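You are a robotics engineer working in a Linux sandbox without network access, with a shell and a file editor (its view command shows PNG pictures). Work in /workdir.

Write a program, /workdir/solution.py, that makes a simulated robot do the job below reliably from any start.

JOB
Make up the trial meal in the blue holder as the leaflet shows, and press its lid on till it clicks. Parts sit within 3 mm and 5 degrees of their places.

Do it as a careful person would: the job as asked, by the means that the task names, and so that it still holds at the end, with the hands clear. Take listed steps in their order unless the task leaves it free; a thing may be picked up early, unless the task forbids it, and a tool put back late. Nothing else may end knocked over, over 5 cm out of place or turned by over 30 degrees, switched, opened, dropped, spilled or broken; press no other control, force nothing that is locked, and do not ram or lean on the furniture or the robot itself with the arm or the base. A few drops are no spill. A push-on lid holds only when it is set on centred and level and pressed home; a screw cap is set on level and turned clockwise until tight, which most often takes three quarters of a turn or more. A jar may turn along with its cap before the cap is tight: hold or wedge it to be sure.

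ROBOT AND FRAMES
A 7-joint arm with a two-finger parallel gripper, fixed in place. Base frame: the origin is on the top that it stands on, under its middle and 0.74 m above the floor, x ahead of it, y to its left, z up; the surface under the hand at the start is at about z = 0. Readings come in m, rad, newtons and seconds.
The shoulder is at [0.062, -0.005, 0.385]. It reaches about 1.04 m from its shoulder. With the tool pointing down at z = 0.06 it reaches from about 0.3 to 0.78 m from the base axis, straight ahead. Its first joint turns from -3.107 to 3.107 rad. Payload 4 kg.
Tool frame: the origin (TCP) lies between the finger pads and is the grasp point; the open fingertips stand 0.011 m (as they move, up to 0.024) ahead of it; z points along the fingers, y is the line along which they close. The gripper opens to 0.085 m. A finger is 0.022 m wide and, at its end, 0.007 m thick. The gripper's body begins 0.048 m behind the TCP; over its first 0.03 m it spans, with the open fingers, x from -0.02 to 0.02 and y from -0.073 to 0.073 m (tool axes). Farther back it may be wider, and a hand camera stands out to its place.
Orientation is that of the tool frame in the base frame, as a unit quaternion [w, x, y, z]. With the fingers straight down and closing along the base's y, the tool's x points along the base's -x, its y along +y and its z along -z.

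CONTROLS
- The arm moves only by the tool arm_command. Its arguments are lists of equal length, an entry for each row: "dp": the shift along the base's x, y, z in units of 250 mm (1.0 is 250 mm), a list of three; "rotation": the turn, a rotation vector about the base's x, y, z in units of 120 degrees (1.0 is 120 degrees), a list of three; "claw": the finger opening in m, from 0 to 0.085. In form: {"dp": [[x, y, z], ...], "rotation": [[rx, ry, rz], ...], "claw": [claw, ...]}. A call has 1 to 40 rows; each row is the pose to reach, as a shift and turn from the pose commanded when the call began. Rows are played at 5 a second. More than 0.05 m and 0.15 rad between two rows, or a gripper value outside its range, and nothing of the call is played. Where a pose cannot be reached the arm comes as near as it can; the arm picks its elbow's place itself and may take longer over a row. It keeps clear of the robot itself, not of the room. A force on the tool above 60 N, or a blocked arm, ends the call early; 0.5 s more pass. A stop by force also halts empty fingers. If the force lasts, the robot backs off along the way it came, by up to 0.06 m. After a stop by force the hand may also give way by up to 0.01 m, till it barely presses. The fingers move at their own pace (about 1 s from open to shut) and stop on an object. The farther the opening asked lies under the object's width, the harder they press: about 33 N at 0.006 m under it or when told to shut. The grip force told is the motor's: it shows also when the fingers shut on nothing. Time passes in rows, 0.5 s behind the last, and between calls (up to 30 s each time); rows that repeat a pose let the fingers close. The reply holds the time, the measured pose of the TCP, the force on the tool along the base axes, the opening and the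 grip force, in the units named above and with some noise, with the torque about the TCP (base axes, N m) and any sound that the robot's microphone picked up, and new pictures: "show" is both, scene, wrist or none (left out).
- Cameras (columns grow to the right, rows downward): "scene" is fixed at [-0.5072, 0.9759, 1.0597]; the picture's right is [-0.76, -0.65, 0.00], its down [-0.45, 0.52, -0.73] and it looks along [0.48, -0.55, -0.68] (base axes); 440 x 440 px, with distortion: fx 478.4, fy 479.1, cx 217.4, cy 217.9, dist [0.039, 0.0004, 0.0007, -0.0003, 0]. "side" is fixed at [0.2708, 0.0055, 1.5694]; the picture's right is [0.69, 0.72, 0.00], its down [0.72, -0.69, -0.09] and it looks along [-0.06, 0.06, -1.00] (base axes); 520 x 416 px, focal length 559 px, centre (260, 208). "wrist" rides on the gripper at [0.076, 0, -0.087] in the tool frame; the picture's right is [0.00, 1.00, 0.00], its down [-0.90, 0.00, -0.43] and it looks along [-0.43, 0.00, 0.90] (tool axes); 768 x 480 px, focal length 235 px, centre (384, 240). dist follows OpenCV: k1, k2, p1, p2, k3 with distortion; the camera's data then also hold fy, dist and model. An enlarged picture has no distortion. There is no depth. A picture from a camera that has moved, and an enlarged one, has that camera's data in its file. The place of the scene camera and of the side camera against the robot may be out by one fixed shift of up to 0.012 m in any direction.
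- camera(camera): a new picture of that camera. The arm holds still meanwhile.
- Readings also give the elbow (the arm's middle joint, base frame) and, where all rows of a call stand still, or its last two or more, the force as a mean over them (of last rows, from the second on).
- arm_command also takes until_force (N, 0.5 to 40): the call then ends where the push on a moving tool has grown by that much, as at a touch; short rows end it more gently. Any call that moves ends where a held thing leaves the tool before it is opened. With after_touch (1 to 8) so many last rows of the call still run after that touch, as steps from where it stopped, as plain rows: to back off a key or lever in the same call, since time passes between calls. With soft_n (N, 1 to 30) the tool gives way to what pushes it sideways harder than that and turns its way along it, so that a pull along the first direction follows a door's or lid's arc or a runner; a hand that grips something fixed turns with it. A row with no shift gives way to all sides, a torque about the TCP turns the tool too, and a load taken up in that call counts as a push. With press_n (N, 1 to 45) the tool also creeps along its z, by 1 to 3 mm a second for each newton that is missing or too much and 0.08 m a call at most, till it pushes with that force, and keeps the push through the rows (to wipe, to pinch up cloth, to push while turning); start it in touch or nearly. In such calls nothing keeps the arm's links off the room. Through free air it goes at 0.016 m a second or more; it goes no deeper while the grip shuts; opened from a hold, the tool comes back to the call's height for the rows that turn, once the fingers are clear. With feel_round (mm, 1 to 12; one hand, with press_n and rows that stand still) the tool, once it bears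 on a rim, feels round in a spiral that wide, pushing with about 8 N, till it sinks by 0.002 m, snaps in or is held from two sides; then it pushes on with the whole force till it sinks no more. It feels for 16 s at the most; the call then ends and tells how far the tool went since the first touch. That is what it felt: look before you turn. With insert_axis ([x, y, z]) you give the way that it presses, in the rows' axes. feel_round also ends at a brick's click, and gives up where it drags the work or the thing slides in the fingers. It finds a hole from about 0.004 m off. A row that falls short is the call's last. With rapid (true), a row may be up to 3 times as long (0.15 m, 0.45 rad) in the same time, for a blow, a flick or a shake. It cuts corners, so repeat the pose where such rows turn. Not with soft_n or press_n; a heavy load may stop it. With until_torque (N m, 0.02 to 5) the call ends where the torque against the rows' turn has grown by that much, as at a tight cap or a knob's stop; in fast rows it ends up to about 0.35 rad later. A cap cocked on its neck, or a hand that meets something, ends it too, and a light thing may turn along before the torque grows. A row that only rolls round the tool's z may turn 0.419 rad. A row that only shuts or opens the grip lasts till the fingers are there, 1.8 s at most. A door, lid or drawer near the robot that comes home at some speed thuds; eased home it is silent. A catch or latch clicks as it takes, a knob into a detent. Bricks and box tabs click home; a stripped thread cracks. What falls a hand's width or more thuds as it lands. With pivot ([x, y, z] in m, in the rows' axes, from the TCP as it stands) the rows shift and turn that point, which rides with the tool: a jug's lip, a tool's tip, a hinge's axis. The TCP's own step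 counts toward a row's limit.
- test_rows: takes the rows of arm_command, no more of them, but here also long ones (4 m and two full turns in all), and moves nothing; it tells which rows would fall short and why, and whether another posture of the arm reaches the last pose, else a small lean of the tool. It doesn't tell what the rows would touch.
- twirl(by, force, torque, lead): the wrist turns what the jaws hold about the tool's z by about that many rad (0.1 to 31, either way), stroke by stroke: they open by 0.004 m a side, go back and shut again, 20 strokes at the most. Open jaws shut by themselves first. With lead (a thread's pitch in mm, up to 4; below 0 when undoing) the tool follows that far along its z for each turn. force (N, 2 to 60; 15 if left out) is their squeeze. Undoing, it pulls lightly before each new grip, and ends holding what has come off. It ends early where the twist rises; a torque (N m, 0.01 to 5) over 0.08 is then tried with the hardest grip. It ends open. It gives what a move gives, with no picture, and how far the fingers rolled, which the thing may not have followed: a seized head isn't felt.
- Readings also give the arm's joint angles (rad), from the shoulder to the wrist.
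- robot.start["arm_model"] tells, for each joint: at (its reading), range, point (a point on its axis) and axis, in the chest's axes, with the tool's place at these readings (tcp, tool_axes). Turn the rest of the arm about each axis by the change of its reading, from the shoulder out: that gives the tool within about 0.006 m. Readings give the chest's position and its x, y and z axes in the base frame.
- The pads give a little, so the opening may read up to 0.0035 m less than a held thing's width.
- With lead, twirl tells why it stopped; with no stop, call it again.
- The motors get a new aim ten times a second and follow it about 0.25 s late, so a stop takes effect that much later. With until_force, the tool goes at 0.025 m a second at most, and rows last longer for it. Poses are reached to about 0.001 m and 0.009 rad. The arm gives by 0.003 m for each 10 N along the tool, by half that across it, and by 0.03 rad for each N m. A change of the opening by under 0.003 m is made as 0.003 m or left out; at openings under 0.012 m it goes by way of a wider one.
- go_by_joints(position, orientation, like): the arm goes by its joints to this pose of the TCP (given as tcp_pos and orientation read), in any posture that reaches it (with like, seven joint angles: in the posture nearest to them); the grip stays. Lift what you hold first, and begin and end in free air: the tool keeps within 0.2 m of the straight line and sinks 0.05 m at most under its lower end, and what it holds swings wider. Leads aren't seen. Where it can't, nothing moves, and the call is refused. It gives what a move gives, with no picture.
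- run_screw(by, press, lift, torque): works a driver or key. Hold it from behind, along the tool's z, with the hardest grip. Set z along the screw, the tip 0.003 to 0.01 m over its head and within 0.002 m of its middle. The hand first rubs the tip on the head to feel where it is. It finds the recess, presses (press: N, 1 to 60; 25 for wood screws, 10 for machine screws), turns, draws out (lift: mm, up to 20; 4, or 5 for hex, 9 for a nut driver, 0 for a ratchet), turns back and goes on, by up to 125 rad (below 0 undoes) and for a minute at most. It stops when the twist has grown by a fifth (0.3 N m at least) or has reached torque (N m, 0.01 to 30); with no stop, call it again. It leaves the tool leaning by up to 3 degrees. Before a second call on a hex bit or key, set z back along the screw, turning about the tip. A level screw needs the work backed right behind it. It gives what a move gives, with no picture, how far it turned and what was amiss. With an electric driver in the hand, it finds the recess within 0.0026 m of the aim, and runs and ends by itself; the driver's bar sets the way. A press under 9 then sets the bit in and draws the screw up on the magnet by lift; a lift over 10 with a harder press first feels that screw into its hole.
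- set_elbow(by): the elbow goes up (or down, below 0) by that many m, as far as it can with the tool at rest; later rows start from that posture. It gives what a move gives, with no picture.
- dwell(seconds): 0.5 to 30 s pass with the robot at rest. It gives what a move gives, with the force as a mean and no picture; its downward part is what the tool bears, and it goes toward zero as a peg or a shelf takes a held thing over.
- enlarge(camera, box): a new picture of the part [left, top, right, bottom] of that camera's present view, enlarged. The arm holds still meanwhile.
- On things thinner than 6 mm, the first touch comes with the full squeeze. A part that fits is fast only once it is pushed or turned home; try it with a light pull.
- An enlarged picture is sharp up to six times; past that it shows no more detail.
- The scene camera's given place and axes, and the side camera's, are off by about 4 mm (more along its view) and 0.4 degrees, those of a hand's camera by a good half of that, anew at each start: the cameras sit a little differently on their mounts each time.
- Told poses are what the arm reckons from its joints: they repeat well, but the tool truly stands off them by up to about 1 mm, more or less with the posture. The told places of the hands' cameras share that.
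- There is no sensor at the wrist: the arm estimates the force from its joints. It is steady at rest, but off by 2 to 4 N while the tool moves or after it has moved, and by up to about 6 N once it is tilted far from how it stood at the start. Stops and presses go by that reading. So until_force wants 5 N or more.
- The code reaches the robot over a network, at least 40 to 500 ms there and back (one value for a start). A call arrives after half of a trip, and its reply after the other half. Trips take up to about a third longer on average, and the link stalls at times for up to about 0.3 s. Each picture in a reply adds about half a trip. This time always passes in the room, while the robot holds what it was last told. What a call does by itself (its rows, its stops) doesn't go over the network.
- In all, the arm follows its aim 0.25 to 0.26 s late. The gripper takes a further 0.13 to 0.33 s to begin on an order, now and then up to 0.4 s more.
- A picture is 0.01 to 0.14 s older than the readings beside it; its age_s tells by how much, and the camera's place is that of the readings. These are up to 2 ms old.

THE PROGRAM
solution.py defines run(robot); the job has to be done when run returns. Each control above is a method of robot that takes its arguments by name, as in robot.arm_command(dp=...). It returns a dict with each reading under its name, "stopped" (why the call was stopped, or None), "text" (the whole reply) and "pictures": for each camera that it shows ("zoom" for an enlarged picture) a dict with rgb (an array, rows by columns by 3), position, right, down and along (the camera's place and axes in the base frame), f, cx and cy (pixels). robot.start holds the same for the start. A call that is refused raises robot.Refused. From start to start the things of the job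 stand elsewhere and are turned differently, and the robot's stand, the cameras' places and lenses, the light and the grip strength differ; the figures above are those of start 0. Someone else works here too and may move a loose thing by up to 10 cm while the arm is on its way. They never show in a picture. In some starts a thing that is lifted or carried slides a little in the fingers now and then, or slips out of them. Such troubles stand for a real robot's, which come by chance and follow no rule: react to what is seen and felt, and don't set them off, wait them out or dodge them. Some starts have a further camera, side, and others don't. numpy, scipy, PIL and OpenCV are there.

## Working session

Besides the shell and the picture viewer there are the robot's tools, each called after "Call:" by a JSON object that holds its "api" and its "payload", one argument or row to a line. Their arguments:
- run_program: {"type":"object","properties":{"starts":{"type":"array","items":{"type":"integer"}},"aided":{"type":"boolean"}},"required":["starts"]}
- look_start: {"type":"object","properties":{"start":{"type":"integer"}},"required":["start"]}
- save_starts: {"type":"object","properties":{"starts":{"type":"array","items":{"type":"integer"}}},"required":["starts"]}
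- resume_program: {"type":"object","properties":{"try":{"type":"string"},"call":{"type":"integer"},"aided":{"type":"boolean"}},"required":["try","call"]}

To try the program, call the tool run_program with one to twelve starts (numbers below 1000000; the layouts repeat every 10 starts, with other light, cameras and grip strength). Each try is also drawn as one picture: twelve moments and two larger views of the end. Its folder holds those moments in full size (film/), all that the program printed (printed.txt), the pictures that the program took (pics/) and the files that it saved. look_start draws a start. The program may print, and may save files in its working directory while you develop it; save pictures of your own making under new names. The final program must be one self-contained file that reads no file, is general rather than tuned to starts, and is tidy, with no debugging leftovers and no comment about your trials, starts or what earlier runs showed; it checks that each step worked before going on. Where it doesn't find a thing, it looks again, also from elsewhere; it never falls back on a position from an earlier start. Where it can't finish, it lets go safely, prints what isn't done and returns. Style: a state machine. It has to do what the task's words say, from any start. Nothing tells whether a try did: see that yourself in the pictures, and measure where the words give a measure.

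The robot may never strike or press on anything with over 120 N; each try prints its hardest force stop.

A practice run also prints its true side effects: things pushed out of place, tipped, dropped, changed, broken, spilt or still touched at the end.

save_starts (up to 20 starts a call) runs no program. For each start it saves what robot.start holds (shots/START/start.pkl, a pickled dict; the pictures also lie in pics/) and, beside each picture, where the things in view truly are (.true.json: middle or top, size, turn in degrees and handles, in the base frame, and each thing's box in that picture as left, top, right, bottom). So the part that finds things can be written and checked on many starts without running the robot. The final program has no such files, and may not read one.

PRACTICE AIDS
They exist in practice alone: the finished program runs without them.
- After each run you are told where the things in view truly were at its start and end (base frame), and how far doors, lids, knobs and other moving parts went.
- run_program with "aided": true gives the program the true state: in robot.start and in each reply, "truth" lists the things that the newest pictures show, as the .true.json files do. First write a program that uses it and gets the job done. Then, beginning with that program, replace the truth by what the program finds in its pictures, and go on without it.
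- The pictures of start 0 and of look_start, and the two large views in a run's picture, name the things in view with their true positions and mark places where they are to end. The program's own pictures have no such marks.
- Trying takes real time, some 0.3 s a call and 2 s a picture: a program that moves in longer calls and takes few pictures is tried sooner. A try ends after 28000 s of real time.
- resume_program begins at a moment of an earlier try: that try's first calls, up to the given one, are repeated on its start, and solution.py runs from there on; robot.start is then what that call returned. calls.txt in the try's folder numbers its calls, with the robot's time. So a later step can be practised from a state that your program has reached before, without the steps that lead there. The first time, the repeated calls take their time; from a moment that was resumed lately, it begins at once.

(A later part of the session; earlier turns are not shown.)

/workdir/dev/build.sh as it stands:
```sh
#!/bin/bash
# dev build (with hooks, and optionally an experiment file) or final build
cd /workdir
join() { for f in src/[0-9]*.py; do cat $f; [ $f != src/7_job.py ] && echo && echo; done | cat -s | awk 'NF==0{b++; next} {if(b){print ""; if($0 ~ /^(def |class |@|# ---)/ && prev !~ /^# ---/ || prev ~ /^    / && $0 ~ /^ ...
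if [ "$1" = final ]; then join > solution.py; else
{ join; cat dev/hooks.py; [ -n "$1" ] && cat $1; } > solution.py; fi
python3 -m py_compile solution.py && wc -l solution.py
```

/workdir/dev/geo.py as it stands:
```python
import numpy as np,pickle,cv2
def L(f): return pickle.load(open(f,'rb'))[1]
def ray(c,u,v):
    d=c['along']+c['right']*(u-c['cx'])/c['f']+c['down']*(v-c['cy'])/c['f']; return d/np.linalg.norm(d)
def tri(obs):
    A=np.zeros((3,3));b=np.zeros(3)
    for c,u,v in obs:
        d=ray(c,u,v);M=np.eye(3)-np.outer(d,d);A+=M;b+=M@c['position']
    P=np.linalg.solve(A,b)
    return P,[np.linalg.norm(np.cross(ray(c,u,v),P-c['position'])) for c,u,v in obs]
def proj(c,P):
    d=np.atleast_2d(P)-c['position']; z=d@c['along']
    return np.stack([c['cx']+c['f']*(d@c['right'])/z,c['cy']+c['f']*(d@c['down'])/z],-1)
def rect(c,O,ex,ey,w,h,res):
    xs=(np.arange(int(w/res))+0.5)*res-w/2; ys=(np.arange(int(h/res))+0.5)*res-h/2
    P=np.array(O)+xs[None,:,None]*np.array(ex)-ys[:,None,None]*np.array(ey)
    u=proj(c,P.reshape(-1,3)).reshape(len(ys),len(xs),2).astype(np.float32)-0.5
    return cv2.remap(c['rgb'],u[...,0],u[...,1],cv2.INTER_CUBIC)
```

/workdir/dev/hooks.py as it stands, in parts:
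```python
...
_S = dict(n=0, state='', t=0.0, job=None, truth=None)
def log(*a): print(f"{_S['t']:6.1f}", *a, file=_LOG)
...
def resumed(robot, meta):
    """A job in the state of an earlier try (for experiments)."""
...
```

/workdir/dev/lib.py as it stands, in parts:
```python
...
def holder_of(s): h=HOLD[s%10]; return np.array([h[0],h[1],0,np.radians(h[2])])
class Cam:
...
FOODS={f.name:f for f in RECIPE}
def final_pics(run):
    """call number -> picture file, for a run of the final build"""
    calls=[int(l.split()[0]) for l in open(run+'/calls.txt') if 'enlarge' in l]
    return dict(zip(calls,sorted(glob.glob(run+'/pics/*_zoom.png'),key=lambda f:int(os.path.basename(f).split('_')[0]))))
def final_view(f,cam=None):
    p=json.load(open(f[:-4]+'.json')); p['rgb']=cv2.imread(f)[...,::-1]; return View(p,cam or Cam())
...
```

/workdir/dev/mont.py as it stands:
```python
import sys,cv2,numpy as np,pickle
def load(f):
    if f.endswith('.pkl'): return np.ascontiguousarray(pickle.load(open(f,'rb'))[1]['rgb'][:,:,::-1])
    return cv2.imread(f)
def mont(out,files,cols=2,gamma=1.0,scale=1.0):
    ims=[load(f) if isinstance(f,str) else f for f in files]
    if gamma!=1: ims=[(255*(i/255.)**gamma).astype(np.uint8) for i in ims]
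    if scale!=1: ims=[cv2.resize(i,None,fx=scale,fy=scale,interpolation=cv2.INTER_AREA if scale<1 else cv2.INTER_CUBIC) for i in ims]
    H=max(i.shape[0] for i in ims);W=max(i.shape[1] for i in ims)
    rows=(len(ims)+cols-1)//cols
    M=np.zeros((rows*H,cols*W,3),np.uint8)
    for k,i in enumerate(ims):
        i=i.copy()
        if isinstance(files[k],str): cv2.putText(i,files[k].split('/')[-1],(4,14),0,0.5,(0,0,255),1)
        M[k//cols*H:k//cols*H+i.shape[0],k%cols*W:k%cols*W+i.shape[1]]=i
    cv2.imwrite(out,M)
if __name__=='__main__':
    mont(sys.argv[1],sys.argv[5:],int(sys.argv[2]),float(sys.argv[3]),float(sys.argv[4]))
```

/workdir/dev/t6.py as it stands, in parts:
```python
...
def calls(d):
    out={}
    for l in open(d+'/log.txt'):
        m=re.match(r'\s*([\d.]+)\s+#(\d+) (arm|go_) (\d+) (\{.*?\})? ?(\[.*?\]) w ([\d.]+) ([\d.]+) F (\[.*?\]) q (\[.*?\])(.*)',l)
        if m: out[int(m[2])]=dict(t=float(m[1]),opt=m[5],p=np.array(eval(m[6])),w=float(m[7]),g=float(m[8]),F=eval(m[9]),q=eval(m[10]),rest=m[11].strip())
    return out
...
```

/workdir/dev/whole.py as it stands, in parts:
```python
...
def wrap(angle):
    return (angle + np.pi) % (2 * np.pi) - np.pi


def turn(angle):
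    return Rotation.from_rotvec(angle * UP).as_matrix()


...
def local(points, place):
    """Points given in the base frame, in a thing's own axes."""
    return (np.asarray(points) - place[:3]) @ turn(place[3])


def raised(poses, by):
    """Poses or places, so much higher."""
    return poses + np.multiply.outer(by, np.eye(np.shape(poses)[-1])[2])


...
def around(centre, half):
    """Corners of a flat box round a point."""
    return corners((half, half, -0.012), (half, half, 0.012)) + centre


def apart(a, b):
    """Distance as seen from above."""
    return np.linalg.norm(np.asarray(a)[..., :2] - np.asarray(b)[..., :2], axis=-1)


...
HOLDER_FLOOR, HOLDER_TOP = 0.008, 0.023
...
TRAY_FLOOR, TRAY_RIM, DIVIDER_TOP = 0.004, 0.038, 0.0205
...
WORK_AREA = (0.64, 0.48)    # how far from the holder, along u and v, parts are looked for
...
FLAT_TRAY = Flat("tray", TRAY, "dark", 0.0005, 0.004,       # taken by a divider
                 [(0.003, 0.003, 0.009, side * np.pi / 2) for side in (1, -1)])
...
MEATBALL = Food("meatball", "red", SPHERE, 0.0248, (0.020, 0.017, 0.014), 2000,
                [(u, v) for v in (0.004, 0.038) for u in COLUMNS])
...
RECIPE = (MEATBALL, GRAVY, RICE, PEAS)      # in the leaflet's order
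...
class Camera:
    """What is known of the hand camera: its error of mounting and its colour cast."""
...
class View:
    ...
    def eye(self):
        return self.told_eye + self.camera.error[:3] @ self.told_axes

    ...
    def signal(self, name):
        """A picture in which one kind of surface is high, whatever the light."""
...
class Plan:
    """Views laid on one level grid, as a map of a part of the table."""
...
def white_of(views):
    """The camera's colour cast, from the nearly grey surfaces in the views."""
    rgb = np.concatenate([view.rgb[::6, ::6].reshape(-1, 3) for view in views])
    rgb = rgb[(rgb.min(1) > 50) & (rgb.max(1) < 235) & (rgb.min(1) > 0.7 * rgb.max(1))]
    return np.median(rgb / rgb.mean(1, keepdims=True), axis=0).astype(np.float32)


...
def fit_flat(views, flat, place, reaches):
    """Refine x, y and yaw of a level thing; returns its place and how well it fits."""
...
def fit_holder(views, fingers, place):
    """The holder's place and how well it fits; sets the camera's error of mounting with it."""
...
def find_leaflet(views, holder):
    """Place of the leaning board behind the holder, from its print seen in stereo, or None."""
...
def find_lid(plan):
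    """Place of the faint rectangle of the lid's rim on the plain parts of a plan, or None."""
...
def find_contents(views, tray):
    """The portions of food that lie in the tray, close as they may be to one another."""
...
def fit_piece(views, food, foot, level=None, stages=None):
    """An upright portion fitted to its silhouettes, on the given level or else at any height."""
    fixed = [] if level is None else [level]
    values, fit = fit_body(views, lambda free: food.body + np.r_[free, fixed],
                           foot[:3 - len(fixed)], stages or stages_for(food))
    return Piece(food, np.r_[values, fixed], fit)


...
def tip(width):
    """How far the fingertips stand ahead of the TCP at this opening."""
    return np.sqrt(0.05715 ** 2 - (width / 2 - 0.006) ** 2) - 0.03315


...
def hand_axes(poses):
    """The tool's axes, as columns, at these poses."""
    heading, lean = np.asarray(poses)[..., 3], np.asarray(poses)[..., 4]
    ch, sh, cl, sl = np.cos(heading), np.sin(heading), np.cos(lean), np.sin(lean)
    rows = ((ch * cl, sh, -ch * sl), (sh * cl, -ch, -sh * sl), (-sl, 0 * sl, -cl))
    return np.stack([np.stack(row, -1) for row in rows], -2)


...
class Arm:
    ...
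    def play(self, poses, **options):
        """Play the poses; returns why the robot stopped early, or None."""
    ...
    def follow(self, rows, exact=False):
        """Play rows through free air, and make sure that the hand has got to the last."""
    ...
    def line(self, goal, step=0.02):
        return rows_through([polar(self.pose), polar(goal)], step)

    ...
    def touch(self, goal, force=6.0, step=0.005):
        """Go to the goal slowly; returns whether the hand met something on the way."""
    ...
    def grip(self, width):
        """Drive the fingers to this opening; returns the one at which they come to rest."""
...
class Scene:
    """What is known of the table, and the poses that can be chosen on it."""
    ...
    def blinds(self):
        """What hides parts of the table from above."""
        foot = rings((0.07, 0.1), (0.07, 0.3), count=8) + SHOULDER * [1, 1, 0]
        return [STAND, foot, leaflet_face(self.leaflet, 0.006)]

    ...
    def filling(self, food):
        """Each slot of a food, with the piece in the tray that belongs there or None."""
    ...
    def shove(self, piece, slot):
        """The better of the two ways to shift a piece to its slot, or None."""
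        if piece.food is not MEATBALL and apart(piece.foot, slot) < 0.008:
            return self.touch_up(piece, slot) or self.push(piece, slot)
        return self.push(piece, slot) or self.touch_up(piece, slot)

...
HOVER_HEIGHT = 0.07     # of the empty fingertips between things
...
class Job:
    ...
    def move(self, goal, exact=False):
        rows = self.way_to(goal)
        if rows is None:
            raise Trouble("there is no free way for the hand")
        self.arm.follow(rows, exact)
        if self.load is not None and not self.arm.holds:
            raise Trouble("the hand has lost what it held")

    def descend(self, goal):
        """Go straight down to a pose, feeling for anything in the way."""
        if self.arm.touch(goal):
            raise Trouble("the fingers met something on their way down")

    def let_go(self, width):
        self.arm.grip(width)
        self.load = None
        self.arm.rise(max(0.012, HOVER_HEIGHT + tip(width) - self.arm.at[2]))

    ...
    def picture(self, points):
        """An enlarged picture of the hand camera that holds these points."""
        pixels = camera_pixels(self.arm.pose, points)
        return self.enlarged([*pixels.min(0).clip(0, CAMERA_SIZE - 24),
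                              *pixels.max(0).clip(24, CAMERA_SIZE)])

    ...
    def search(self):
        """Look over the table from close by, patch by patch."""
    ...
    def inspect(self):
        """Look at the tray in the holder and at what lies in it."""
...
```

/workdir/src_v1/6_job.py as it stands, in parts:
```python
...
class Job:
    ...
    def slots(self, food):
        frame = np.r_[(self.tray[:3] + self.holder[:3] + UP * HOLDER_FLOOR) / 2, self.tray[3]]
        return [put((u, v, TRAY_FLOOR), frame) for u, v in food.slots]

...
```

Call:
{"api": "resume_program", "payload": {
  "try": "032_start63",
  "call": 619
}}

```text
start 63: the program ran to its end; ended at 1306 s after 0 calls; force stops 0; side effects: meal lid is still touched; picture: runs/033_start63/film.png
truly, at the start (base frame, m): four-part tray middle [0.314, 0.426, 0.019], turned -178.0 degrees; frozen meatball middle [0.362, 0.616, 0.025], turned -109.0 degrees; frozen meatball middle [0.328, 0.565, 0.025], turned 165.0 degrees; frozen meatball middle [0.164, 0.724, 0.015], turned 70.0 degrees; frozen meatball middle [0.383, 0.554, 0.025], turned -142.0 degrees; frozen meatball middle [0.537, 0.52, 0.015], turned 56.0 degrees; frozen meatball middle [0.273, 0.711, 0.015], turned -142.0 degrees; gravy pellet middle [0.164, -0.224, 0.02], turned 167.0 degrees; gravy pellet middle [0.408, -0.165, 0.01], turned -128.0 degrees; gravy pellet middle [0.46, -0.281, 0.01], turned -118.0 degrees; rice portion middle [0.233, -0.158, 0.022], turned -144.0 degrees; rice portion middle [0.052, -0.25, 0.022], turned 5.0 degrees; pea portion middle [0.18, -0.308, 0.016], turned -177.0 degrees; pea portion middle [0.364, 0.157, 0.011], turned 157.0 degrees; pea portion middle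 [0.236, 0.238, 0.019], turned 0.0 degrees; clear lid middle [0.305, -0.032, 0.013], turned -1.0 degrees
truly, at the end (base frame, m): four-part tray middle [0.24, 0.201, 0.029], turned -90.0 degrees; frozen meatball middle [0.243, 0.25, 0.029], turned -112.0 degrees; frozen meatball middle [0.278, 0.217, 0.029], turned 137.0 degrees; frozen meatball middle [0.243, 0.283, 0.029], turned 68.0 degrees; frozen meatball middle [0.279, 0.284, 0.029], turned 152.0 degrees; frozen meatball middle [0.244, 0.216, 0.029], turned 8.0 degrees; frozen meatball middle [0.275, 0.254, 0.028], turned 133.0 degrees; gravy pellet middle [0.204, 0.283, 0.024], turned -119.0 degrees; gravy pellet middle [0.203, 0.217, 0.023], turned -99.0 degrees; gravy pellet middle [0.203, 0.249, 0.024], turned -74.0 degrees; rice portion middle [0.212, 0.17, 0.025], turned -85.0 degrees; rice portion middle [0.267, 0.171, 0.025], turned 111.0 degrees; pea portion middle [0.203, 0.119, 0.024], turned -34.0 degrees; pea portion middle [0.275, 0.12, 0.024], turned -143.0 degrees; pea portion middle [0.241, 0.12, 0.024], turned -3.0 degrees; clear lid middle [0.24, 0.201, 0.053], turned 90.0 degrees
{'stopped': "stopped in row 6: the force on the tool changed by as much as was asked; the commanded pose now lies on the row's line, as far along as the tool got", 'time_s': 1306.1, 'tcp_pos': [0.2404, 0.2102, 0.084], 'orientation': [0.049, 0.705, 0.706, -0.053], 'wrist_force': [0.1, -2.7, -3.1], 'wrist_torque': [0.15, -0.01, 0.1], 'gripper_width': 0.0221, 'grip_force': 26.9, 'joint angles': [1.204, 0.735, 0.349, 2.318, -0.559, 0.283, 1.196], 'elbow': [0.167, 0.2631, 0.6959], "joints allow a turn about the tool's z of": [5.061, -3.665], 'chest position': [0.0, 0.0, 0.3849], 'chest axes': [[1.0, 0.0, 0.0], [0.0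, 1.0, 0.0], [0.0, 0.0, 1.0]], 'heard': 'snap', 'stopped in row 6': "the force on the tool changed by as much as was asked; the commanded pose now lies on the row's line, as far along as the tool got"}
time_s: 1306.1
tcp_pos: [0.2404, 0.2102, 0.084]
orientation: [0.049, 0.705, 0.706, -0.053]
wrist_force: [0.1, -2.7, -3.1]
wrist_torque: [0.15, -0.01, 0.1]
gripper_width: 0.0221
grip_force: 26.9
joint angles: [1.204, 0.735, 0.349, 2.318, -0.559, 0.283, 1.196]
elbow: [0.167, 0.2631, 0.6959]
joints allow a turn about the tool's z of: [5.061, -3.665]
chest position: [0.0, 0.0, 0.3849]
chest axes: [[1.0, 0.0, 0.0], [0.0, 1.0, 0.0], [0.0, 0.0, 1.0]]
heard: snap
stopped in row 6: the force on the tool changed by as much as was asked; the commanded pose now lies on the row's line, as far along as the tool got
```

```bash
cd /workdir/dev; cat > t3.py <<'E'
from lib import *
run=sys.argv[1]; L=int(run[-1]); P=final_pics(run); cam=Cam(); cam.white=white_of([final_view(P[k]) for k in list(P)[:11]]); h=holder_of(L)
T={int(l.split()[0]):l.split()[1] for l in open(run+'/calls.txt')}
for k,f in P.items():
    v=final_view(f,cam)
    if apart(v.eye,h)>0.08 or not 0.25<v.eye[2]<0.45 or k<50: continue
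    tray,fit=fit_flat([v],FLAT_TRAY,raised(h,HOLDER_FLOOR),(0.01,0.005,0.002))
    if fit<0.5: continue
    sc=Scene(holder=tray*[1,1,0,1],tray=tray,inside=find_contents([v],tray))
    for piece in sc.inside:
        found = fit_piece([v], piece.food, piece.foot, tray[2] + TRAY_FLOOR, [(piece.food.signal.replace('grain','light'), 0.005), ("colour", 0.0025)]); piece.foot, piece.score = found.foot, found.score
    print(k,T[k],len(sc.inside),' '.join(f"{fd.name[0]}{i}{np.round(((p.foot-s)@turn(tray[3]))[:2]*1000,1).tolist()}".replace(' ','') for fd in RECIPE for i,(s,p) in enumerate(sc.filling(fd)) if p and apart(p.foot,s)>0.002))
E
python3 t3.py /workdir/runs/032_start63 2>&1 | tail -40
```

```text
111 233.8 0 
157 333.1 0 
191 407.4 0 
208 444.9 1 
224 483.5 2 m0[0.6,-2.6] m1[2.4,-1.6]
241 518.6 3 m0[1.0,-2.2] m1[2.1,-0.6] m2[1.8,-1.1]
263 557.9 4 m0[1.0,-2.3] m1[2.0,-0.6] m3[24.6,-1.1]
279 587.2 4 m1[2.0,-0.8] m2[1.8,-1.5]
294 621.3 5 m1[2.0,-0.8] m2[1.8,-1.4] m4[2.9,-0.1]
318 665.4 6 m1[1.9,-0.7] m2[1.8,-1.4] m5[-1.3,-2.4]
334 694.3 6 m0[1.0,-2.1] m1[1.9,-0.7] m2[1.7,-1.4] m5[-1.3,-2.4]
350 722.9 6 m0[1.0,-1.9] m1[1.9,-0.8] m2[1.8,-1.2] m4[2.4,-0.1] m5[-1.3,-2.3]
361 744.6 6 m1[1.9,-0.8] m2[1.7,-1.8] m4[2.2,-0.4] m5[-1.2,-2.5]
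377 772.8 6 m0[0.8,-2.0] m1[2.0,-0.8] m2[1.7,-1.1] m4[2.5,-0.0] m5[-1.2,-2.4]
390 797.5 6 m0[0.5,-2.4] m1[2.3,-1.2] m2[1.5,-1.5] m4[2.1,0.1] m5[-1.5,-2.8]
413 848.2 7 m0[0.9,-2.2] m1[1.8,-0.8] m2[1.6,-1.7] m5[-1.3,-2.3] g0[21.8,-3.4]
424 872.4 7 m0[0.9,-2.2] m1[1.8,-1.0] m2[1.8,-1.4] m5[-1.3,-2.3]
444 912.8 8 m0[0.8,-1.9] m1[2.0,-0.9] m2[1.7,-1.5] m5[-1.1,-2.4] g1[2.4,-3.3]
466 958.1 9 m1[2.0,-0.8] m2[1.8,-1.1] m4[2.3,-0.1] m5[-1.2,-2.2] g1[2.3,-3.4] g2[1.4,-2.9]
481 994.5 10 m0[0.9,-2.2] m5[-1.3,-2.5] g0[1.3,-1.5] g1[2.1,-3.3] g2[1.3,-3.0] r0[3.5,-2.2]
502 1042.3 11 m1[1.8,-0.8] m2[1.6,-1.5] m5[-1.3,-2.2] g1[2.2,-3.2] g2[1.3,-2.9] r0[3.5,-2.1] r1[1.9,-0.6]
520 1087.2 11 m0[0.9,-2.2] m1[2.0,-0.9] m2[1.8,-1.3] m5[-1.2,-2.3] g0[1.3,-1.5] g1[2.3,-3.3] g2[1.4,-2.8] r0[3.7,-2.2] r1[2.0,-0.6]
540 1128.1 12 m1[1.8,1.6] m3[-1.2,3.5] m4[1.7,2.1] g1[2.3,-0.8] r0[3.6,-0.0] r1[2.1,1.4] p0[4.8,17.5]
555 1165.1 12 m0[0.9,-2.0] m1[1.9,-0.9] m2[1.8,-1.5] m4[2.4,-0.3] m5[-1.2,-2.1] g0[1.4,-1.6] g1[2.3,-3.4] g2[1.5,-3.1] r0[3.6,-2.1] r1[2.1,-0.6] p0[5.6,-2.0]
570 1199.4 13 m1[1.7,1.3] m3[-1.1,3.6] m4[1.8,1.9] g1[2.1,-0.8] r0[3.6,-0.1] r1[2.2,1.4] p0[4.2,52.7] p1[5.9,-72.6]
584 1232.0 13 m1[1.7,1.2] m3[-1.0,3.5] m4[1.8,2.8] g1[2.0,-1.1] r0[3.8,-0.2] r1[2.4,1.8] p0[4.9,73.8] p1[5.9,-72.9]
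601 1268.6 14 m3[-1.0,3.6] m4[2.2,2.6] g1[2.1,-0.7] r0[3.9,-0.1] r1[2.4,1.9] p0[4.6,38.5] p1[5.1,1.2] p2[6.2,-36.5]
706 1519.0 10 r0[-104.2,39.2] r1[33.0,-0.2]
734 1576.6 9 r0[-109.1,48.4] r1[-99.5,-40.1]
762 1634.1 8 r0[7.3,0.0] r1[-66.2,-41.9]
790 1691.5 9 r0[-105.5,27.1] r1[-78.6,-1.9]
818 1748.9 7 r0[-96.4,30.4] r1[-60.3,-41.5]
876 1868.8 8 r0[-109.5,36.6] r1[25.7,-62.0]
904 1926.6 7 r0[22.8,10.7] r1[-99.2,-37.3]
932 1984.0 9 r0[-34.7,6.7] r1[-78.0,-41.0]
988 2098.8 7 r0[-109.0,30.4] r1[-50.8,-48.7]
1016 2156.0 8 r0[16.2,10.9] r1[-77.1,-44.6]
1044 2213.2 9 r0[-61.9,-2.8] r1[-32.4,-41.2]
1072 2270.4 8 r0[-97.4,32.4] r1[1.5,-49.5]
```

```bash
cd /workdir/dev; cat > nud.py <<'E'
from lib import *
def parse(l): return {k:np.array(eval(v)) for k,v in re.findall(r'([mgrp]\d)(\[[^\]]*\])',l)}
for d in sys.argv[1:]:
    s=int(d.split('start')[1]); h=holder_of(s); prev=None; cur=None
    for l in open(d+'/log.txt'):
        if 'STATE nudge' in l:
            name=re.search(r"\('([a-z ]+)'",l).group(1); p=np.array(eval(re.search(r'array\((\[.*\])',l).group(1))); cur=dict(name=name,p=local(p,h),arm=[])
        elif cur and ' arm ' in l: cur['arm'].append(l)
        elif ' inside ' in l:
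            now=parse(l)
            if cur:
                f=FOODS[cur['name']]; k=min((k for k in prev if k[0]==f.name[0]),key=lambda k:apart(np.array(f.slots[int(k[1])])+prev[k]/1000,cur['p']))
                t=[a for a in cur['arm'] if "8.0}" in a]
                if t and np.hypot(*prev[k])<8 and k in now:
                    t=t[0]; pos=eval(re.search(r'\} (\[[^\]]*\])',t).group(1)); w=re.search(r' w ([0-9.]+)',t).group(1); F=re.search(r' F (\[[^\]]*\])',t).group(1)
                    u=-prev[k]/np.hypot(*prev[k]); mv=now[k]-prev[k]
                    print(s,k,prev[k],'->',now[k],f'want {np.hypot(*prev[k]):.1f} got {mv@u:.1f}','w',w,'z',pos[2],'STOP' if 'stopped' in t else '')
                cur=None
            prev=now
E
python3 nud.py ../runs/021_start* ../runs/031_start* | sort -k2.1,2.1 -s | cut -c1-110
```

```text
42 m0 [1.1 1. ] -> [-0.3 -0.1] want 1.5 got 1.8 w 0.0 z 0.063 
42 g2 [-2.   0.1] -> [1.3 0.1] want 2.0 got 3.3 w 0.0 z 0.0544 
42 r0 [-1.4  1.2] -> [ 0.1 -0.1] want 1.8 got 2.0 w 0.0 z 0.0608 
43 m0 [1.6 0.3] -> [1.1 0.1] want 1.6 got 0.5 w 0.0708 z 0.0376 
43 m4 [2.3 0.3] -> [1.9 0.3] want 2.3 got 0.4 w 0.0 z 0.0635 
43 m4 [1.9 0.3] -> [2.  0.4] want 1.9 got -0.1 w 0.0 z 0.0638 
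43 m4 [2.  0.4] -> [2.  0.4] want 2.0 got 0.0 w 0.0 z 0.0633 
43 m4 [2.  0.4] -> [1.6 0.4] want 2.0 got 0.4 w 0.0 z 0.0631 
43 m4 [1.6 0.4] -> [0.2 0.3] want 1.6 got 1.4 w 0.0 z 0.0628 
45 m2 [2.7 1.8] -> [1.2 0.3] want 3.2 got 2.1 w 0.0 z 0.0516 
45 m2 [1.7 0.7] -> [1.8 0.5] want 1.8 got -0.0 w 0.0 z 0.0514 
45 m2 [1.8 0.5] -> [1.4 0.2] want 1.9 got 0.5 w 0.0 z 0.0518 
45 m2 [1.7 0.6] -> [1.7 0.4] want 1.8 got 0.1 w 0.0 z 0.0517 
45 m2 [1.7 0.4] -> [ 0.9 -0.1] want 1.7 got 0.9 w 0.0 z 0.0523 
45 g0 [2.  0.7] -> [ 0.8 -0.5] want 2.1 got 1.5 w 0.0 z 0.0549 
45 p2 [2.1 0.4] -> [-0.6 -0. ] want 2.1 got 2.7 w 0.0 z 0.0575 
46 m0 [1.  1.9] -> [-0.2 -0. ] want 2.1 got 2.2 w 0.0 z 0.0461 
46 m1 [1.6 0.1] -> [-0.1  0.4] want 1.6 got 1.7 w 0.0 z 0.063 
46 m2 [1.8 0.3] -> [1.7 0.3] want 1.8 got 0.1 w 0.0 z 0.0636 
46 m2 [1.7 0.3] -> [1.2 0.3] want 1.7 got 0.5 w 0.0 z 0.0634 
46 m4 [1.7 0.1] -> [ 1.5 -0.1] want 1.7 got 0.2 w 0.0 z 0.0631 
46 m3 [ 0.6 -1.7] -> [ 0.1 -0.8] want 1.8 got 1.0 w 0.0 z 0.0637 
46 g0 [1.4 0.6] -> [ 0.1 -0.2] want 1.5 got 1.5 w 0.0 z 0.0544 
47 p1 [1.5 1.2] -> [-0.8 -0.4] want 1.9 got 2.8 w 0.0 z 0.0584 
49 g0 [2.1 0.9] -> [ 0.5 -0.3] want 2.3 got 1.9 w 0.0 z 0.0546 
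49 m4 [-1.6  0.5] -> [ 0.9 -0.4] want 1.7 got 2.7 w 0.0 z 0.0631 
50 g0 [1.6 0.8] -> [-0.3 -0.3] want 1.8 got 2.2 w 0.0 z 0.0543 
50 p2 [-1.1 -1.2] -> [13.  -1.7] want 1.6 got 9.2 w 0.0 z 0.0593 
51 m3 [-0.9 -1.4] -> [1.6 1.2] want 1.7 got 3.5 w 0.0 z 0.063 
51 m2 [ 1.6 -0. ] -> [ 0.2 -0.2] want 1.6 got 1.4 w 0.0 z 0.064 
51 m5 [1.6 0.1] -> [ 1.2 -0.1] want 1.6 got 0.4 w 0.0 z 0.0637 
51 g1 [ 0.  -1.8] -> [0.7 0.2] want 1.8 got 2.0 w 0.0 z 0.0561 
51 m3 [1.5 1.4] -> [-0.4  0.2] want 2.1 got 2.2 w 0.0 z 0.0635 
51 g0 [2.  0.4] -> [ 0.4 -0.3] want 2.0 got 1.7 w 0.0 z 0.0541 
52 g0 [0.2 1.9] -> [-0.  0.] want 1.9 got 1.9 w 0.0 z 0.0549 
52 m1 [-1.6 -1. ] -> [-0.6 -0. ] want 1.9 got 1.4 w 0.0 z 0.058 
54 g0 [1.6 0.2] -> [ 0.7 -0.4] want 1.6 got 1.0 w 0.0 z 0.0543 
54 g0 [1.4 0.8] -> [1.  0.2] want 1.6 got 0.6 w 0.0 z 0.0543 
55 m2 [1.  1.7] -> [ 0.9 -0.2] want 2.0 got 1.7 w 0.0 z 0.0525 
56 m0 [0.4 1.9] -> [-0.4 -0. ] want 1.9 got 2.0 w 0.0 z 0.0515 
56 m3 [ 0.5 -1.6] -> [-1.1 -0.9] want 1.7 got 1.1 w 0.0853 z 0.0331 
56 r0 [0.6 1.4] -> [0.4 0.1] want 1.5 got 1.3 w 0.0 z 0.0592 
58 m0 [-0.1 -1.6] -> [-0.3 -1.2] want 1.6 got 0.4 w 0.0 z 0.058 
58 m2 [ 0.2 -1.5] -> [ 0.1 -0.4] want 1.5 got 1.1 w 0.0 z 0.0575 
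58 g0 [1.8 1.9] -> [1.  0.8] want 2.6 got 1.3 w 0.0 z 0.0549 
58 m4 [-1.7 -0.4] -> [ 1.1 -0.7] want 1.7 got 2.7 w 0.0 z 0.0632 
58 m0 [-0.4 -1.6] -> [-0.9 -0.8] want 1.6 got 0.7 w 0.0 z 0.0579 
58 g0 [1.4 0.5] -> [0.7 0.7] want 1.5 got 0.6 w 0.0 z 0.0542 
58 m1 [-0.  -1.5] -> [ 0.1 -1.3] want 1.5 got 0.2 w 0.0 z 0.0597 
58 p2 [-1.1 -2.8] -> [-0.3 -0.4] want 3.0 got 2.5 w 0.0 z 0.0595 
```

Call:
{"api": "save_starts", "payload": {
  "starts": [59,63]
}}

```text
shots/59: start.pkl, pics/000_scene.true.json, pics/000_wrist.true.json, pics/000_side.true.json
shots/63: start.pkl, pics/000_scene.true.json, pics/000_wrist.true.json, pics/000_side.true.json
```

```bash
cd /workdir/dev; cat >> lib.py <<'E'
def final_meta(run):
    s=int(run.split('start')[1]); P=final_pics(run); cam=Camera(pickle.load(open(f'/workdir/shots/{s}/start.pkl','rb')))
    V=[final_view(P[k],cam) for k in list(P)[:15]]; cam.white=white_of(V[:11]); h=holder_of(s); leaf=find_leaflet(V[:11],h)
    h,fit=fit_holder(V[11:14],V[14],h)
    lid=find_lid(Plan(V[:11],raised(h,0.005),WORK_AREA,0.0025,Scene(leaflet=leaf).blinds()))
    return cam,dict(shift=cam.shift.tolist(),error=cam.error.tolist(),white=cam.white.tolist(),holder=h.tolist(),tray=raised(h,HOLDER_FLOOR).tolist(),lid=lid.tolist(),leaflet=leaf.tolist(),width=0.035)
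E
sed -i 's/cam=Cam(); cam.white=white_of(\[final_view(P\[k\]) for k in list(P)\[:11\]\]);/cam,M=final_meta(run); print(M);/; s/or k<50/or not 260<k<620/; s/>0.002))/>0.0015))/' t3.py; python3 t3.py /workdir/runs/032_start63 2>&1 | tail -22;  awk '$1>=294 && $1<=392' ../runs/032_start63/calls.txt | tr '\n' ';' | sed 's/ s arm_command//g; s/ s enlarge/ PIC/g; s/ s go_by_joints/ J/g'
```

```text
{'shift': [0.0011998486001514458, -0.0001513998486001514, -9.999999999996123e-05], 'error': [0.0006761000402767538, -0.0006184487457298704, 0.005941921588035583, 0.003502606044914022, -0.0005125253433790254, 0.0003001546903629603], 'white': [0.8966480493545532, 1.0321100950241089, 1.0706896781921387], 'holder': [0.2400437779522221, 0.20060358929966127, 0.0, -1.5688228831606237], 'tray': [0.2400437779522221, 0.20060358929966127, 0.008, -1.5688228831606237], 'lid': [0.3037230484784507, -0.03036843390931418, 0.0, -0.032933141405613764], 'leaflet': [0.4847718041490142, 0.28359723511166157, 0.0, -1.7627825445142729], 'width': 0.035}
263 557.9 4 m3[23.0,-1.0]
279 587.2 4 m3[-1.0,1.6]
294 621.3 5 m3[-0.9,1.4]
318 665.4 6 m3[-1.2,1.4] m5[-2.9,-2.6]
334 694.3 6 m3[-1.1,1.3] m5[-2.7,-2.6]
350 722.9 6 m3[-1.2,1.4] m5[-2.8,-2.5]
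361 744.6 6 m3[-1.1,1.3] m5[-2.7,-2.6]
377 772.8 6 m3[-1.2,1.6] m5[-2.7,-2.6]
390 797.5 6 m3[-1.0,1.4] m5[-2.6,-2.5]
413 848.2 7 m3[-1.0,1.3] m5[-2.7,-2.4] g0[21.7,-0.8]
424 872.4 7 m3[-1.1,1.4] m5[-2.6,-2.5]
444 912.8 8 m3[-1.1,1.5] m5[-2.7,-2.6]
466 958.1 9 m3[-1.0,1.4] m5[-2.7,-2.6]
481 994.5 10 m3[-1.0,1.3] m5[-2.7,-2.6]
502 1042.3 11 m3[-1.0,1.4] m5[-2.6,-2.5]
520 1087.2 11 m3[-1.1,1.6] m5[-2.7,-2.4]
540 1128.1 12 m3[-1.4,0.9] m5[-2.8,-3.1] p0[0.0,16.3]
555 1165.1 12 m3[-1.1,1.4] m5[-2.6,-2.5] p0[1.7,-0.3]
570 1199.4 13 m3[-1.4,1.0] m5[-2.7,-3.1] p1[-0.7,-21.4]
584 1232.0 13 m3[-1.3,1.0] m5[-2.8,-2.7]
601 1268.6 14 m3[-1.4,1.0] m5[-2.8,-2.6]
294 621.3 PIC;295 626.2;296 626.5 PIC;297 630.1;298 630.4 PIC;299 634.1;300 635.1;301 636.8;302 637.8;303 639.4;304 640.4;305 642.7;306 645.1;307 647.2;308 650.6;309 651.6;310 653.3;311 654.3;312 655.9;313 656.3 PIC;314 658.7;315 660.5;316 662.4;317 665.0;318 665.4 PIC;319 670.9;320 673.5;321 675.1;322 676.1;323 677.7;324 678.7;325 680.3;326 681.3;327 683.1;328 684.7;329 686.3;330 688.1;331 689.5;332 691.4;333 694.0;334 694.3 PIC;335 699.3;336 701.9;337 703.5;338 704.6;339 706.2;340 707.3;341 708.9;342 709.9;343 711.7;344 713.3;345 714.9;346 716.7;347 718.1;348 719.9;349 722.6;350 722.9 PIC;351 727.4;352 730.0;353 731.6;354 733.4;355 735.0;356 736.6;357 738.5;358 739.9;359 741.7;360 744.4;361 744.6 PIC;362 749.2;363 751.9;364 753.5;365 754.6;366 756.2;367 757.2;368 758.8;369 759.8;370 761.6;371 763.3;372 764.9;373 766.7;374 768.1;375 769.9;376 772.6;377 772.8 PIC;378 777.8;379 780.4;380 782.0;381 783.0;382 784.5;383 786.4;384 787.9;385 789.6;386 791.5;387 792.8;388 794.6;389 797.2;390 797.5 PIC;391 805.0;392 806.8;
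```

```bash
cd /workdir/dev; python3 - <<'E'
from lib import *
cam,M=final_meta('/workdir/runs/032_start63'); open('/workdir/dev/m63.py','w').write('META='+repr(M)+'\n')
E
cat m63.py > x.py; cat >> x.py <<'E'
def _run(robot):
    j=resumed(robot,META); c=j.scene; arm=j.arm
    j.inspect()
    for extra in (0,0.003):
        j.slot,j.piece=c.filling(MEATBALL)[5]; j.piece.sure=True
        gap=j.slot-j.piece.foot; aim=j.slot+gap/np.linalg.norm(gap)*extra
        first,last,away,width=c.shove(j.piece,j.slot); log('plan',first,last,width,'rel',local(first[:3]+hand_axes(first)[:,2]*tip(width),np.r_[j.piece.middle,c.tray[3]]),np.degrees(wrap(first[3]-c.tray[3])))
        last[:3]+=aim-j.slot; away=last; j.piece.foot=j.piece.foot
        arm.grip(width); j.move(raised(first, HOVER_HEIGHT + tip(width) - first[2]))
        arm.follow(arm.line(raised(first, 0.028)), exact=True); j.descend(raised(first, 0.004)); arm.play(raised(first, [0.002, 0.001, 0, 0]))
        j.picture(around(j.piece.middle,0.035)); log(near_ball(j))
        arm.touch(last, 8.0, 0.0015)
        j.picture(around(j.piece.middle,0.035)); log(near_ball(j))
        arm.play(raised(away, [0, 0, 0.001, 0.003, 0.008])); j.let_go(width); j.inspect(); log(near_ball(j))
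def near_ball(j):
    return min([t for t in _S['truth'] if 'meatball' in t['name']],key=lambda t:apart(t['centre'],j.slot))
E
cd ..; dev/build.sh dev/x.py
```

```text
1912 solution.py
```

Call:
{"api": "resume_program", "payload": {
  "try": "032_start63",
  "call": 318,
  "aided": true
}}

```text
start 63: the program ran to its end; ended at 714 s after 30 calls; force stops 0; side effects: none; picture: runs/035_start63/film.png
truly, at the start (base frame, m): four-part tray middle [0.314, 0.426, 0.019], turned -178.0 degrees; frozen meatball middle [0.362, 0.616, 0.025], turned -109.0 degrees; frozen meatball middle [0.328, 0.565, 0.025], turned 165.0 degrees; frozen meatball middle [0.164, 0.724, 0.015], turned 70.0 degrees; frozen meatball middle [0.383, 0.554, 0.025], turned -142.0 degrees; frozen meatball middle [0.537, 0.52, 0.015], turned 56.0 degrees; frozen meatball middle [0.273, 0.711, 0.015], turned -142.0 degrees; gravy pellet middle [0.164, -0.224, 0.02], turned 167.0 degrees; gravy pellet middle [0.408, -0.165, 0.01], turned -128.0 degrees; gravy pellet middle [0.46, -0.281, 0.01], turned -118.0 degrees; rice portion middle [0.233, -0.158, 0.022], turned -144.0 degrees; rice portion middle [0.052, -0.25, 0.022], turned 5.0 degrees; pea portion middle [0.18, -0.308, 0.016], turned -177.0 degrees; pea portion middle [0.364, 0.157, 0.011], turned 157.0 degrees; pea portion middle [0.236, 0.238, 0.019], turned 0.0 degrees; clear lid middle [0.305, -0.032, 0.013], turned -1.0 degrees
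truly, at the end (base frame, m): four-part tray middle [0.241, 0.201, 0.027], turned -90.0 degrees; frozen meatball middle [0.244, 0.249, 0.027], turned -112.0 degrees; frozen meatball middle [0.279, 0.217, 0.027], turned 137.0 degrees; frozen meatball middle [0.244, 0.282, 0.027], turned 68.0 degrees; frozen meatball middle [0.28, 0.284, 0.027], turned 152.0 degrees; frozen meatball middle [0.246, 0.216, 0.027], turned 9.0 degrees; frozen meatball middle [0.276, 0.254, 0.026], turned 132.0 degrees; gravy pellet middle [0.164, -0.224, 0.02], turned 167.0 degrees; gravy pellet middle [0.408, -0.165, 0.01], turned -128.0 degrees; gravy pellet middle [0.46, -0.281, 0.01], turned -118.0 degrees; rice portion middle [0.233, -0.158, 0.022], turned -144.0 degrees; rice portion middle [0.052, -0.25, 0.022], turned 5.0 degrees; pea portion middle [0.18, -0.308, 0.016], turned -177.0 degrees; pea portion middle [0.364, 0.157, 0.011], turned 157.0 degrees; pea portion middle [0.37, 0.231, 0.011], turned -29.0 degrees; clear lid middle [0.305, -0.032, 0.013], turned -1.0 degrees
```

```bash
cd /workdir/runs/035_start63; grep -v "#[0-9]* arm" log.txt | cut -c1-260; grep "8.0}" log.txt | cut -c1-200; cd ../../dev; python3 - <<'E'
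from lib import *
fs=sorted(glob.glob('/workdir/runs/035_start63/p0*.png')); print(fs)
ims=[cv2.resize(cv2.imread(f),(480,360)) for f in fs[:3]+fs[4:7]]
cv2.imwrite('/workdir/v/a.png',np.vstack([np.hstack(ims[:3]),np.hstack(ims[3:])]))
E
```

```text
   0.0 STATE inspect 
 667.4   #2 PIC p0002_inspect
 667.4  tray [-0.9  0.4] 0.0 err [0.4 0.5] z 0.008 tilt 0 yaw -90.0
 667.4  inside 6 m0[-0.4, -0.8] m1[-0.3, 0.4] m2[-0.4, -0.4] m3[-1.5, 1.5] m4[-0.4, 0.5] m5[-3.4, -2.3]
 667.4 plan [0.2645 0.2638 0.0629 0.8627 0.    ] [0.2678 0.2589 0.0629 0.8627 0.    ] 0.0 rel [-0.0102 -0.0112  0.0122] 139.28734394717137
 681.4   #10 PIC p0010_inspect
 681.4 {'name': 'frozen meatball', 'centre': [0.276, 0.254, 0.026], 'size': [0.031, 0.029, 0.03], 'yaw': 131.0, 'tilt': 75, 'foot_top_z': [0.002, 0.05]}
 683.5   #12 PIC p0012_inspect
 683.5 {'name': 'frozen meatball', 'centre': [0.277, 0.253, 0.026], 'size': [0.031, 0.029, 0.03], 'yaw': 131.0, 'tilt': 75, 'foot_top_z': [0.003, 0.05]}
 689.0 STATE inspect ('meatball', array([0.2757, 0.2536, 0.012 ]))
 691.9   #17 PIC p0017_inspect
 691.9  tray [-0.6  0.6] -0.0 err [-0.4  0.2] z 0.008 tilt 0 yaw -90.0
 691.9  inside 6 m0[-0.1, -0.3] m1[-0.4, 0.7] m2[-0.2, 0.0] m3[-1.5, 1.7] m4[-0.9, 0.4] m5[-3.0, -2.0]
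 691.9 {'name': 'frozen meatball', 'centre': [0.276, 0.254, 0.026], 'size': [0.031, 0.029, 0.03], 'yaw': 132.0, 'tilt': 75, 'foot_top_z': [0.002, 0.05]}
 691.9 plan [0.2668 0.2652 0.0628 0.8504 0.0698] [0.2698 0.2608 0.0628 0.8504 0.0698] 0.0 rel [-0.011  -0.0105  0.0122] 138.63638945434093
 702.7   #23 PIC p0023_inspect
 702.7 {'name': 'frozen meatball', 'centre': [0.276, 0.254, 0.026], 'size': [0.031, 0.029, 0.03], 'yaw': 132.0, 'tilt': 75, 'foot_top_z': [0.002, 0.05]}
 705.3   #25 PIC p0025_inspect
 705.3 {'name': 'frozen meatball', 'centre': [0.278, 0.252, 0.027], 'size': [0.031, 0.029, 0.03], 'yaw': 131.0, 'tilt': 75, 'foot_top_z': [0.004, 0.05]}
 710.8 STATE inspect ('meatball', array([0.2762, 0.253 , 0.012 ]))
 713.6   #30 PIC p0030_inspect
 713.6  tray [-0.6  0.5] -0.0 err [-0.4  0.2] z 0.008 tilt 0 yaw -90.0
 713.6  inside 6 m0[-0.1, -0.6] m1[-0.5, 0.5] m2[-0.2, 0.1] m3[-1.7, 1.5] m4[-0.9, 0.4] m5[-3.1, -2.3]
 713.6 {'name': 'frozen meatball', 'centre': [0.276, 0.254, 0.026], 'size': [0.031, 0.029, 0.03], 'yaw': 132.0, 'tilt': 75, 'foot_top_z': [0.002, 0.05]}
 683.5   #11 arm 4 {'until_force': 8.0} [0.2686, 0.2596, 0.0632] w 0.0 19.9 F [-0.4, -0.6, 2.4] q [0.86, 0.78, -0.03, 2.24, 0.16, 0.12, -0.18]   
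 705.3   #24 arm 6 {'until_force': 8.0} [0.2719, 0.259, 0.0636] w 0.0 20.1 F [0.6, -0.2, 2.9] q [0.86, 0.79, -0.02, 2.17, 0.04, 0.25, -0.07]   
['/workdir/runs/035_start63/p0002_inspect.png', '/workdir/runs/035_start63/p0010_inspect.png', '/workdir/runs/035_start63/p0012_inspect.png', '/workdir/runs/035_start63/p0017_inspect.png', '/workdir/runs/035_start63/p0023_inspect.png', '/workdir/runs/035_start63/p0025_inspect.png', '/workdir/runs/035_start63/p0030_inspect.png']
```

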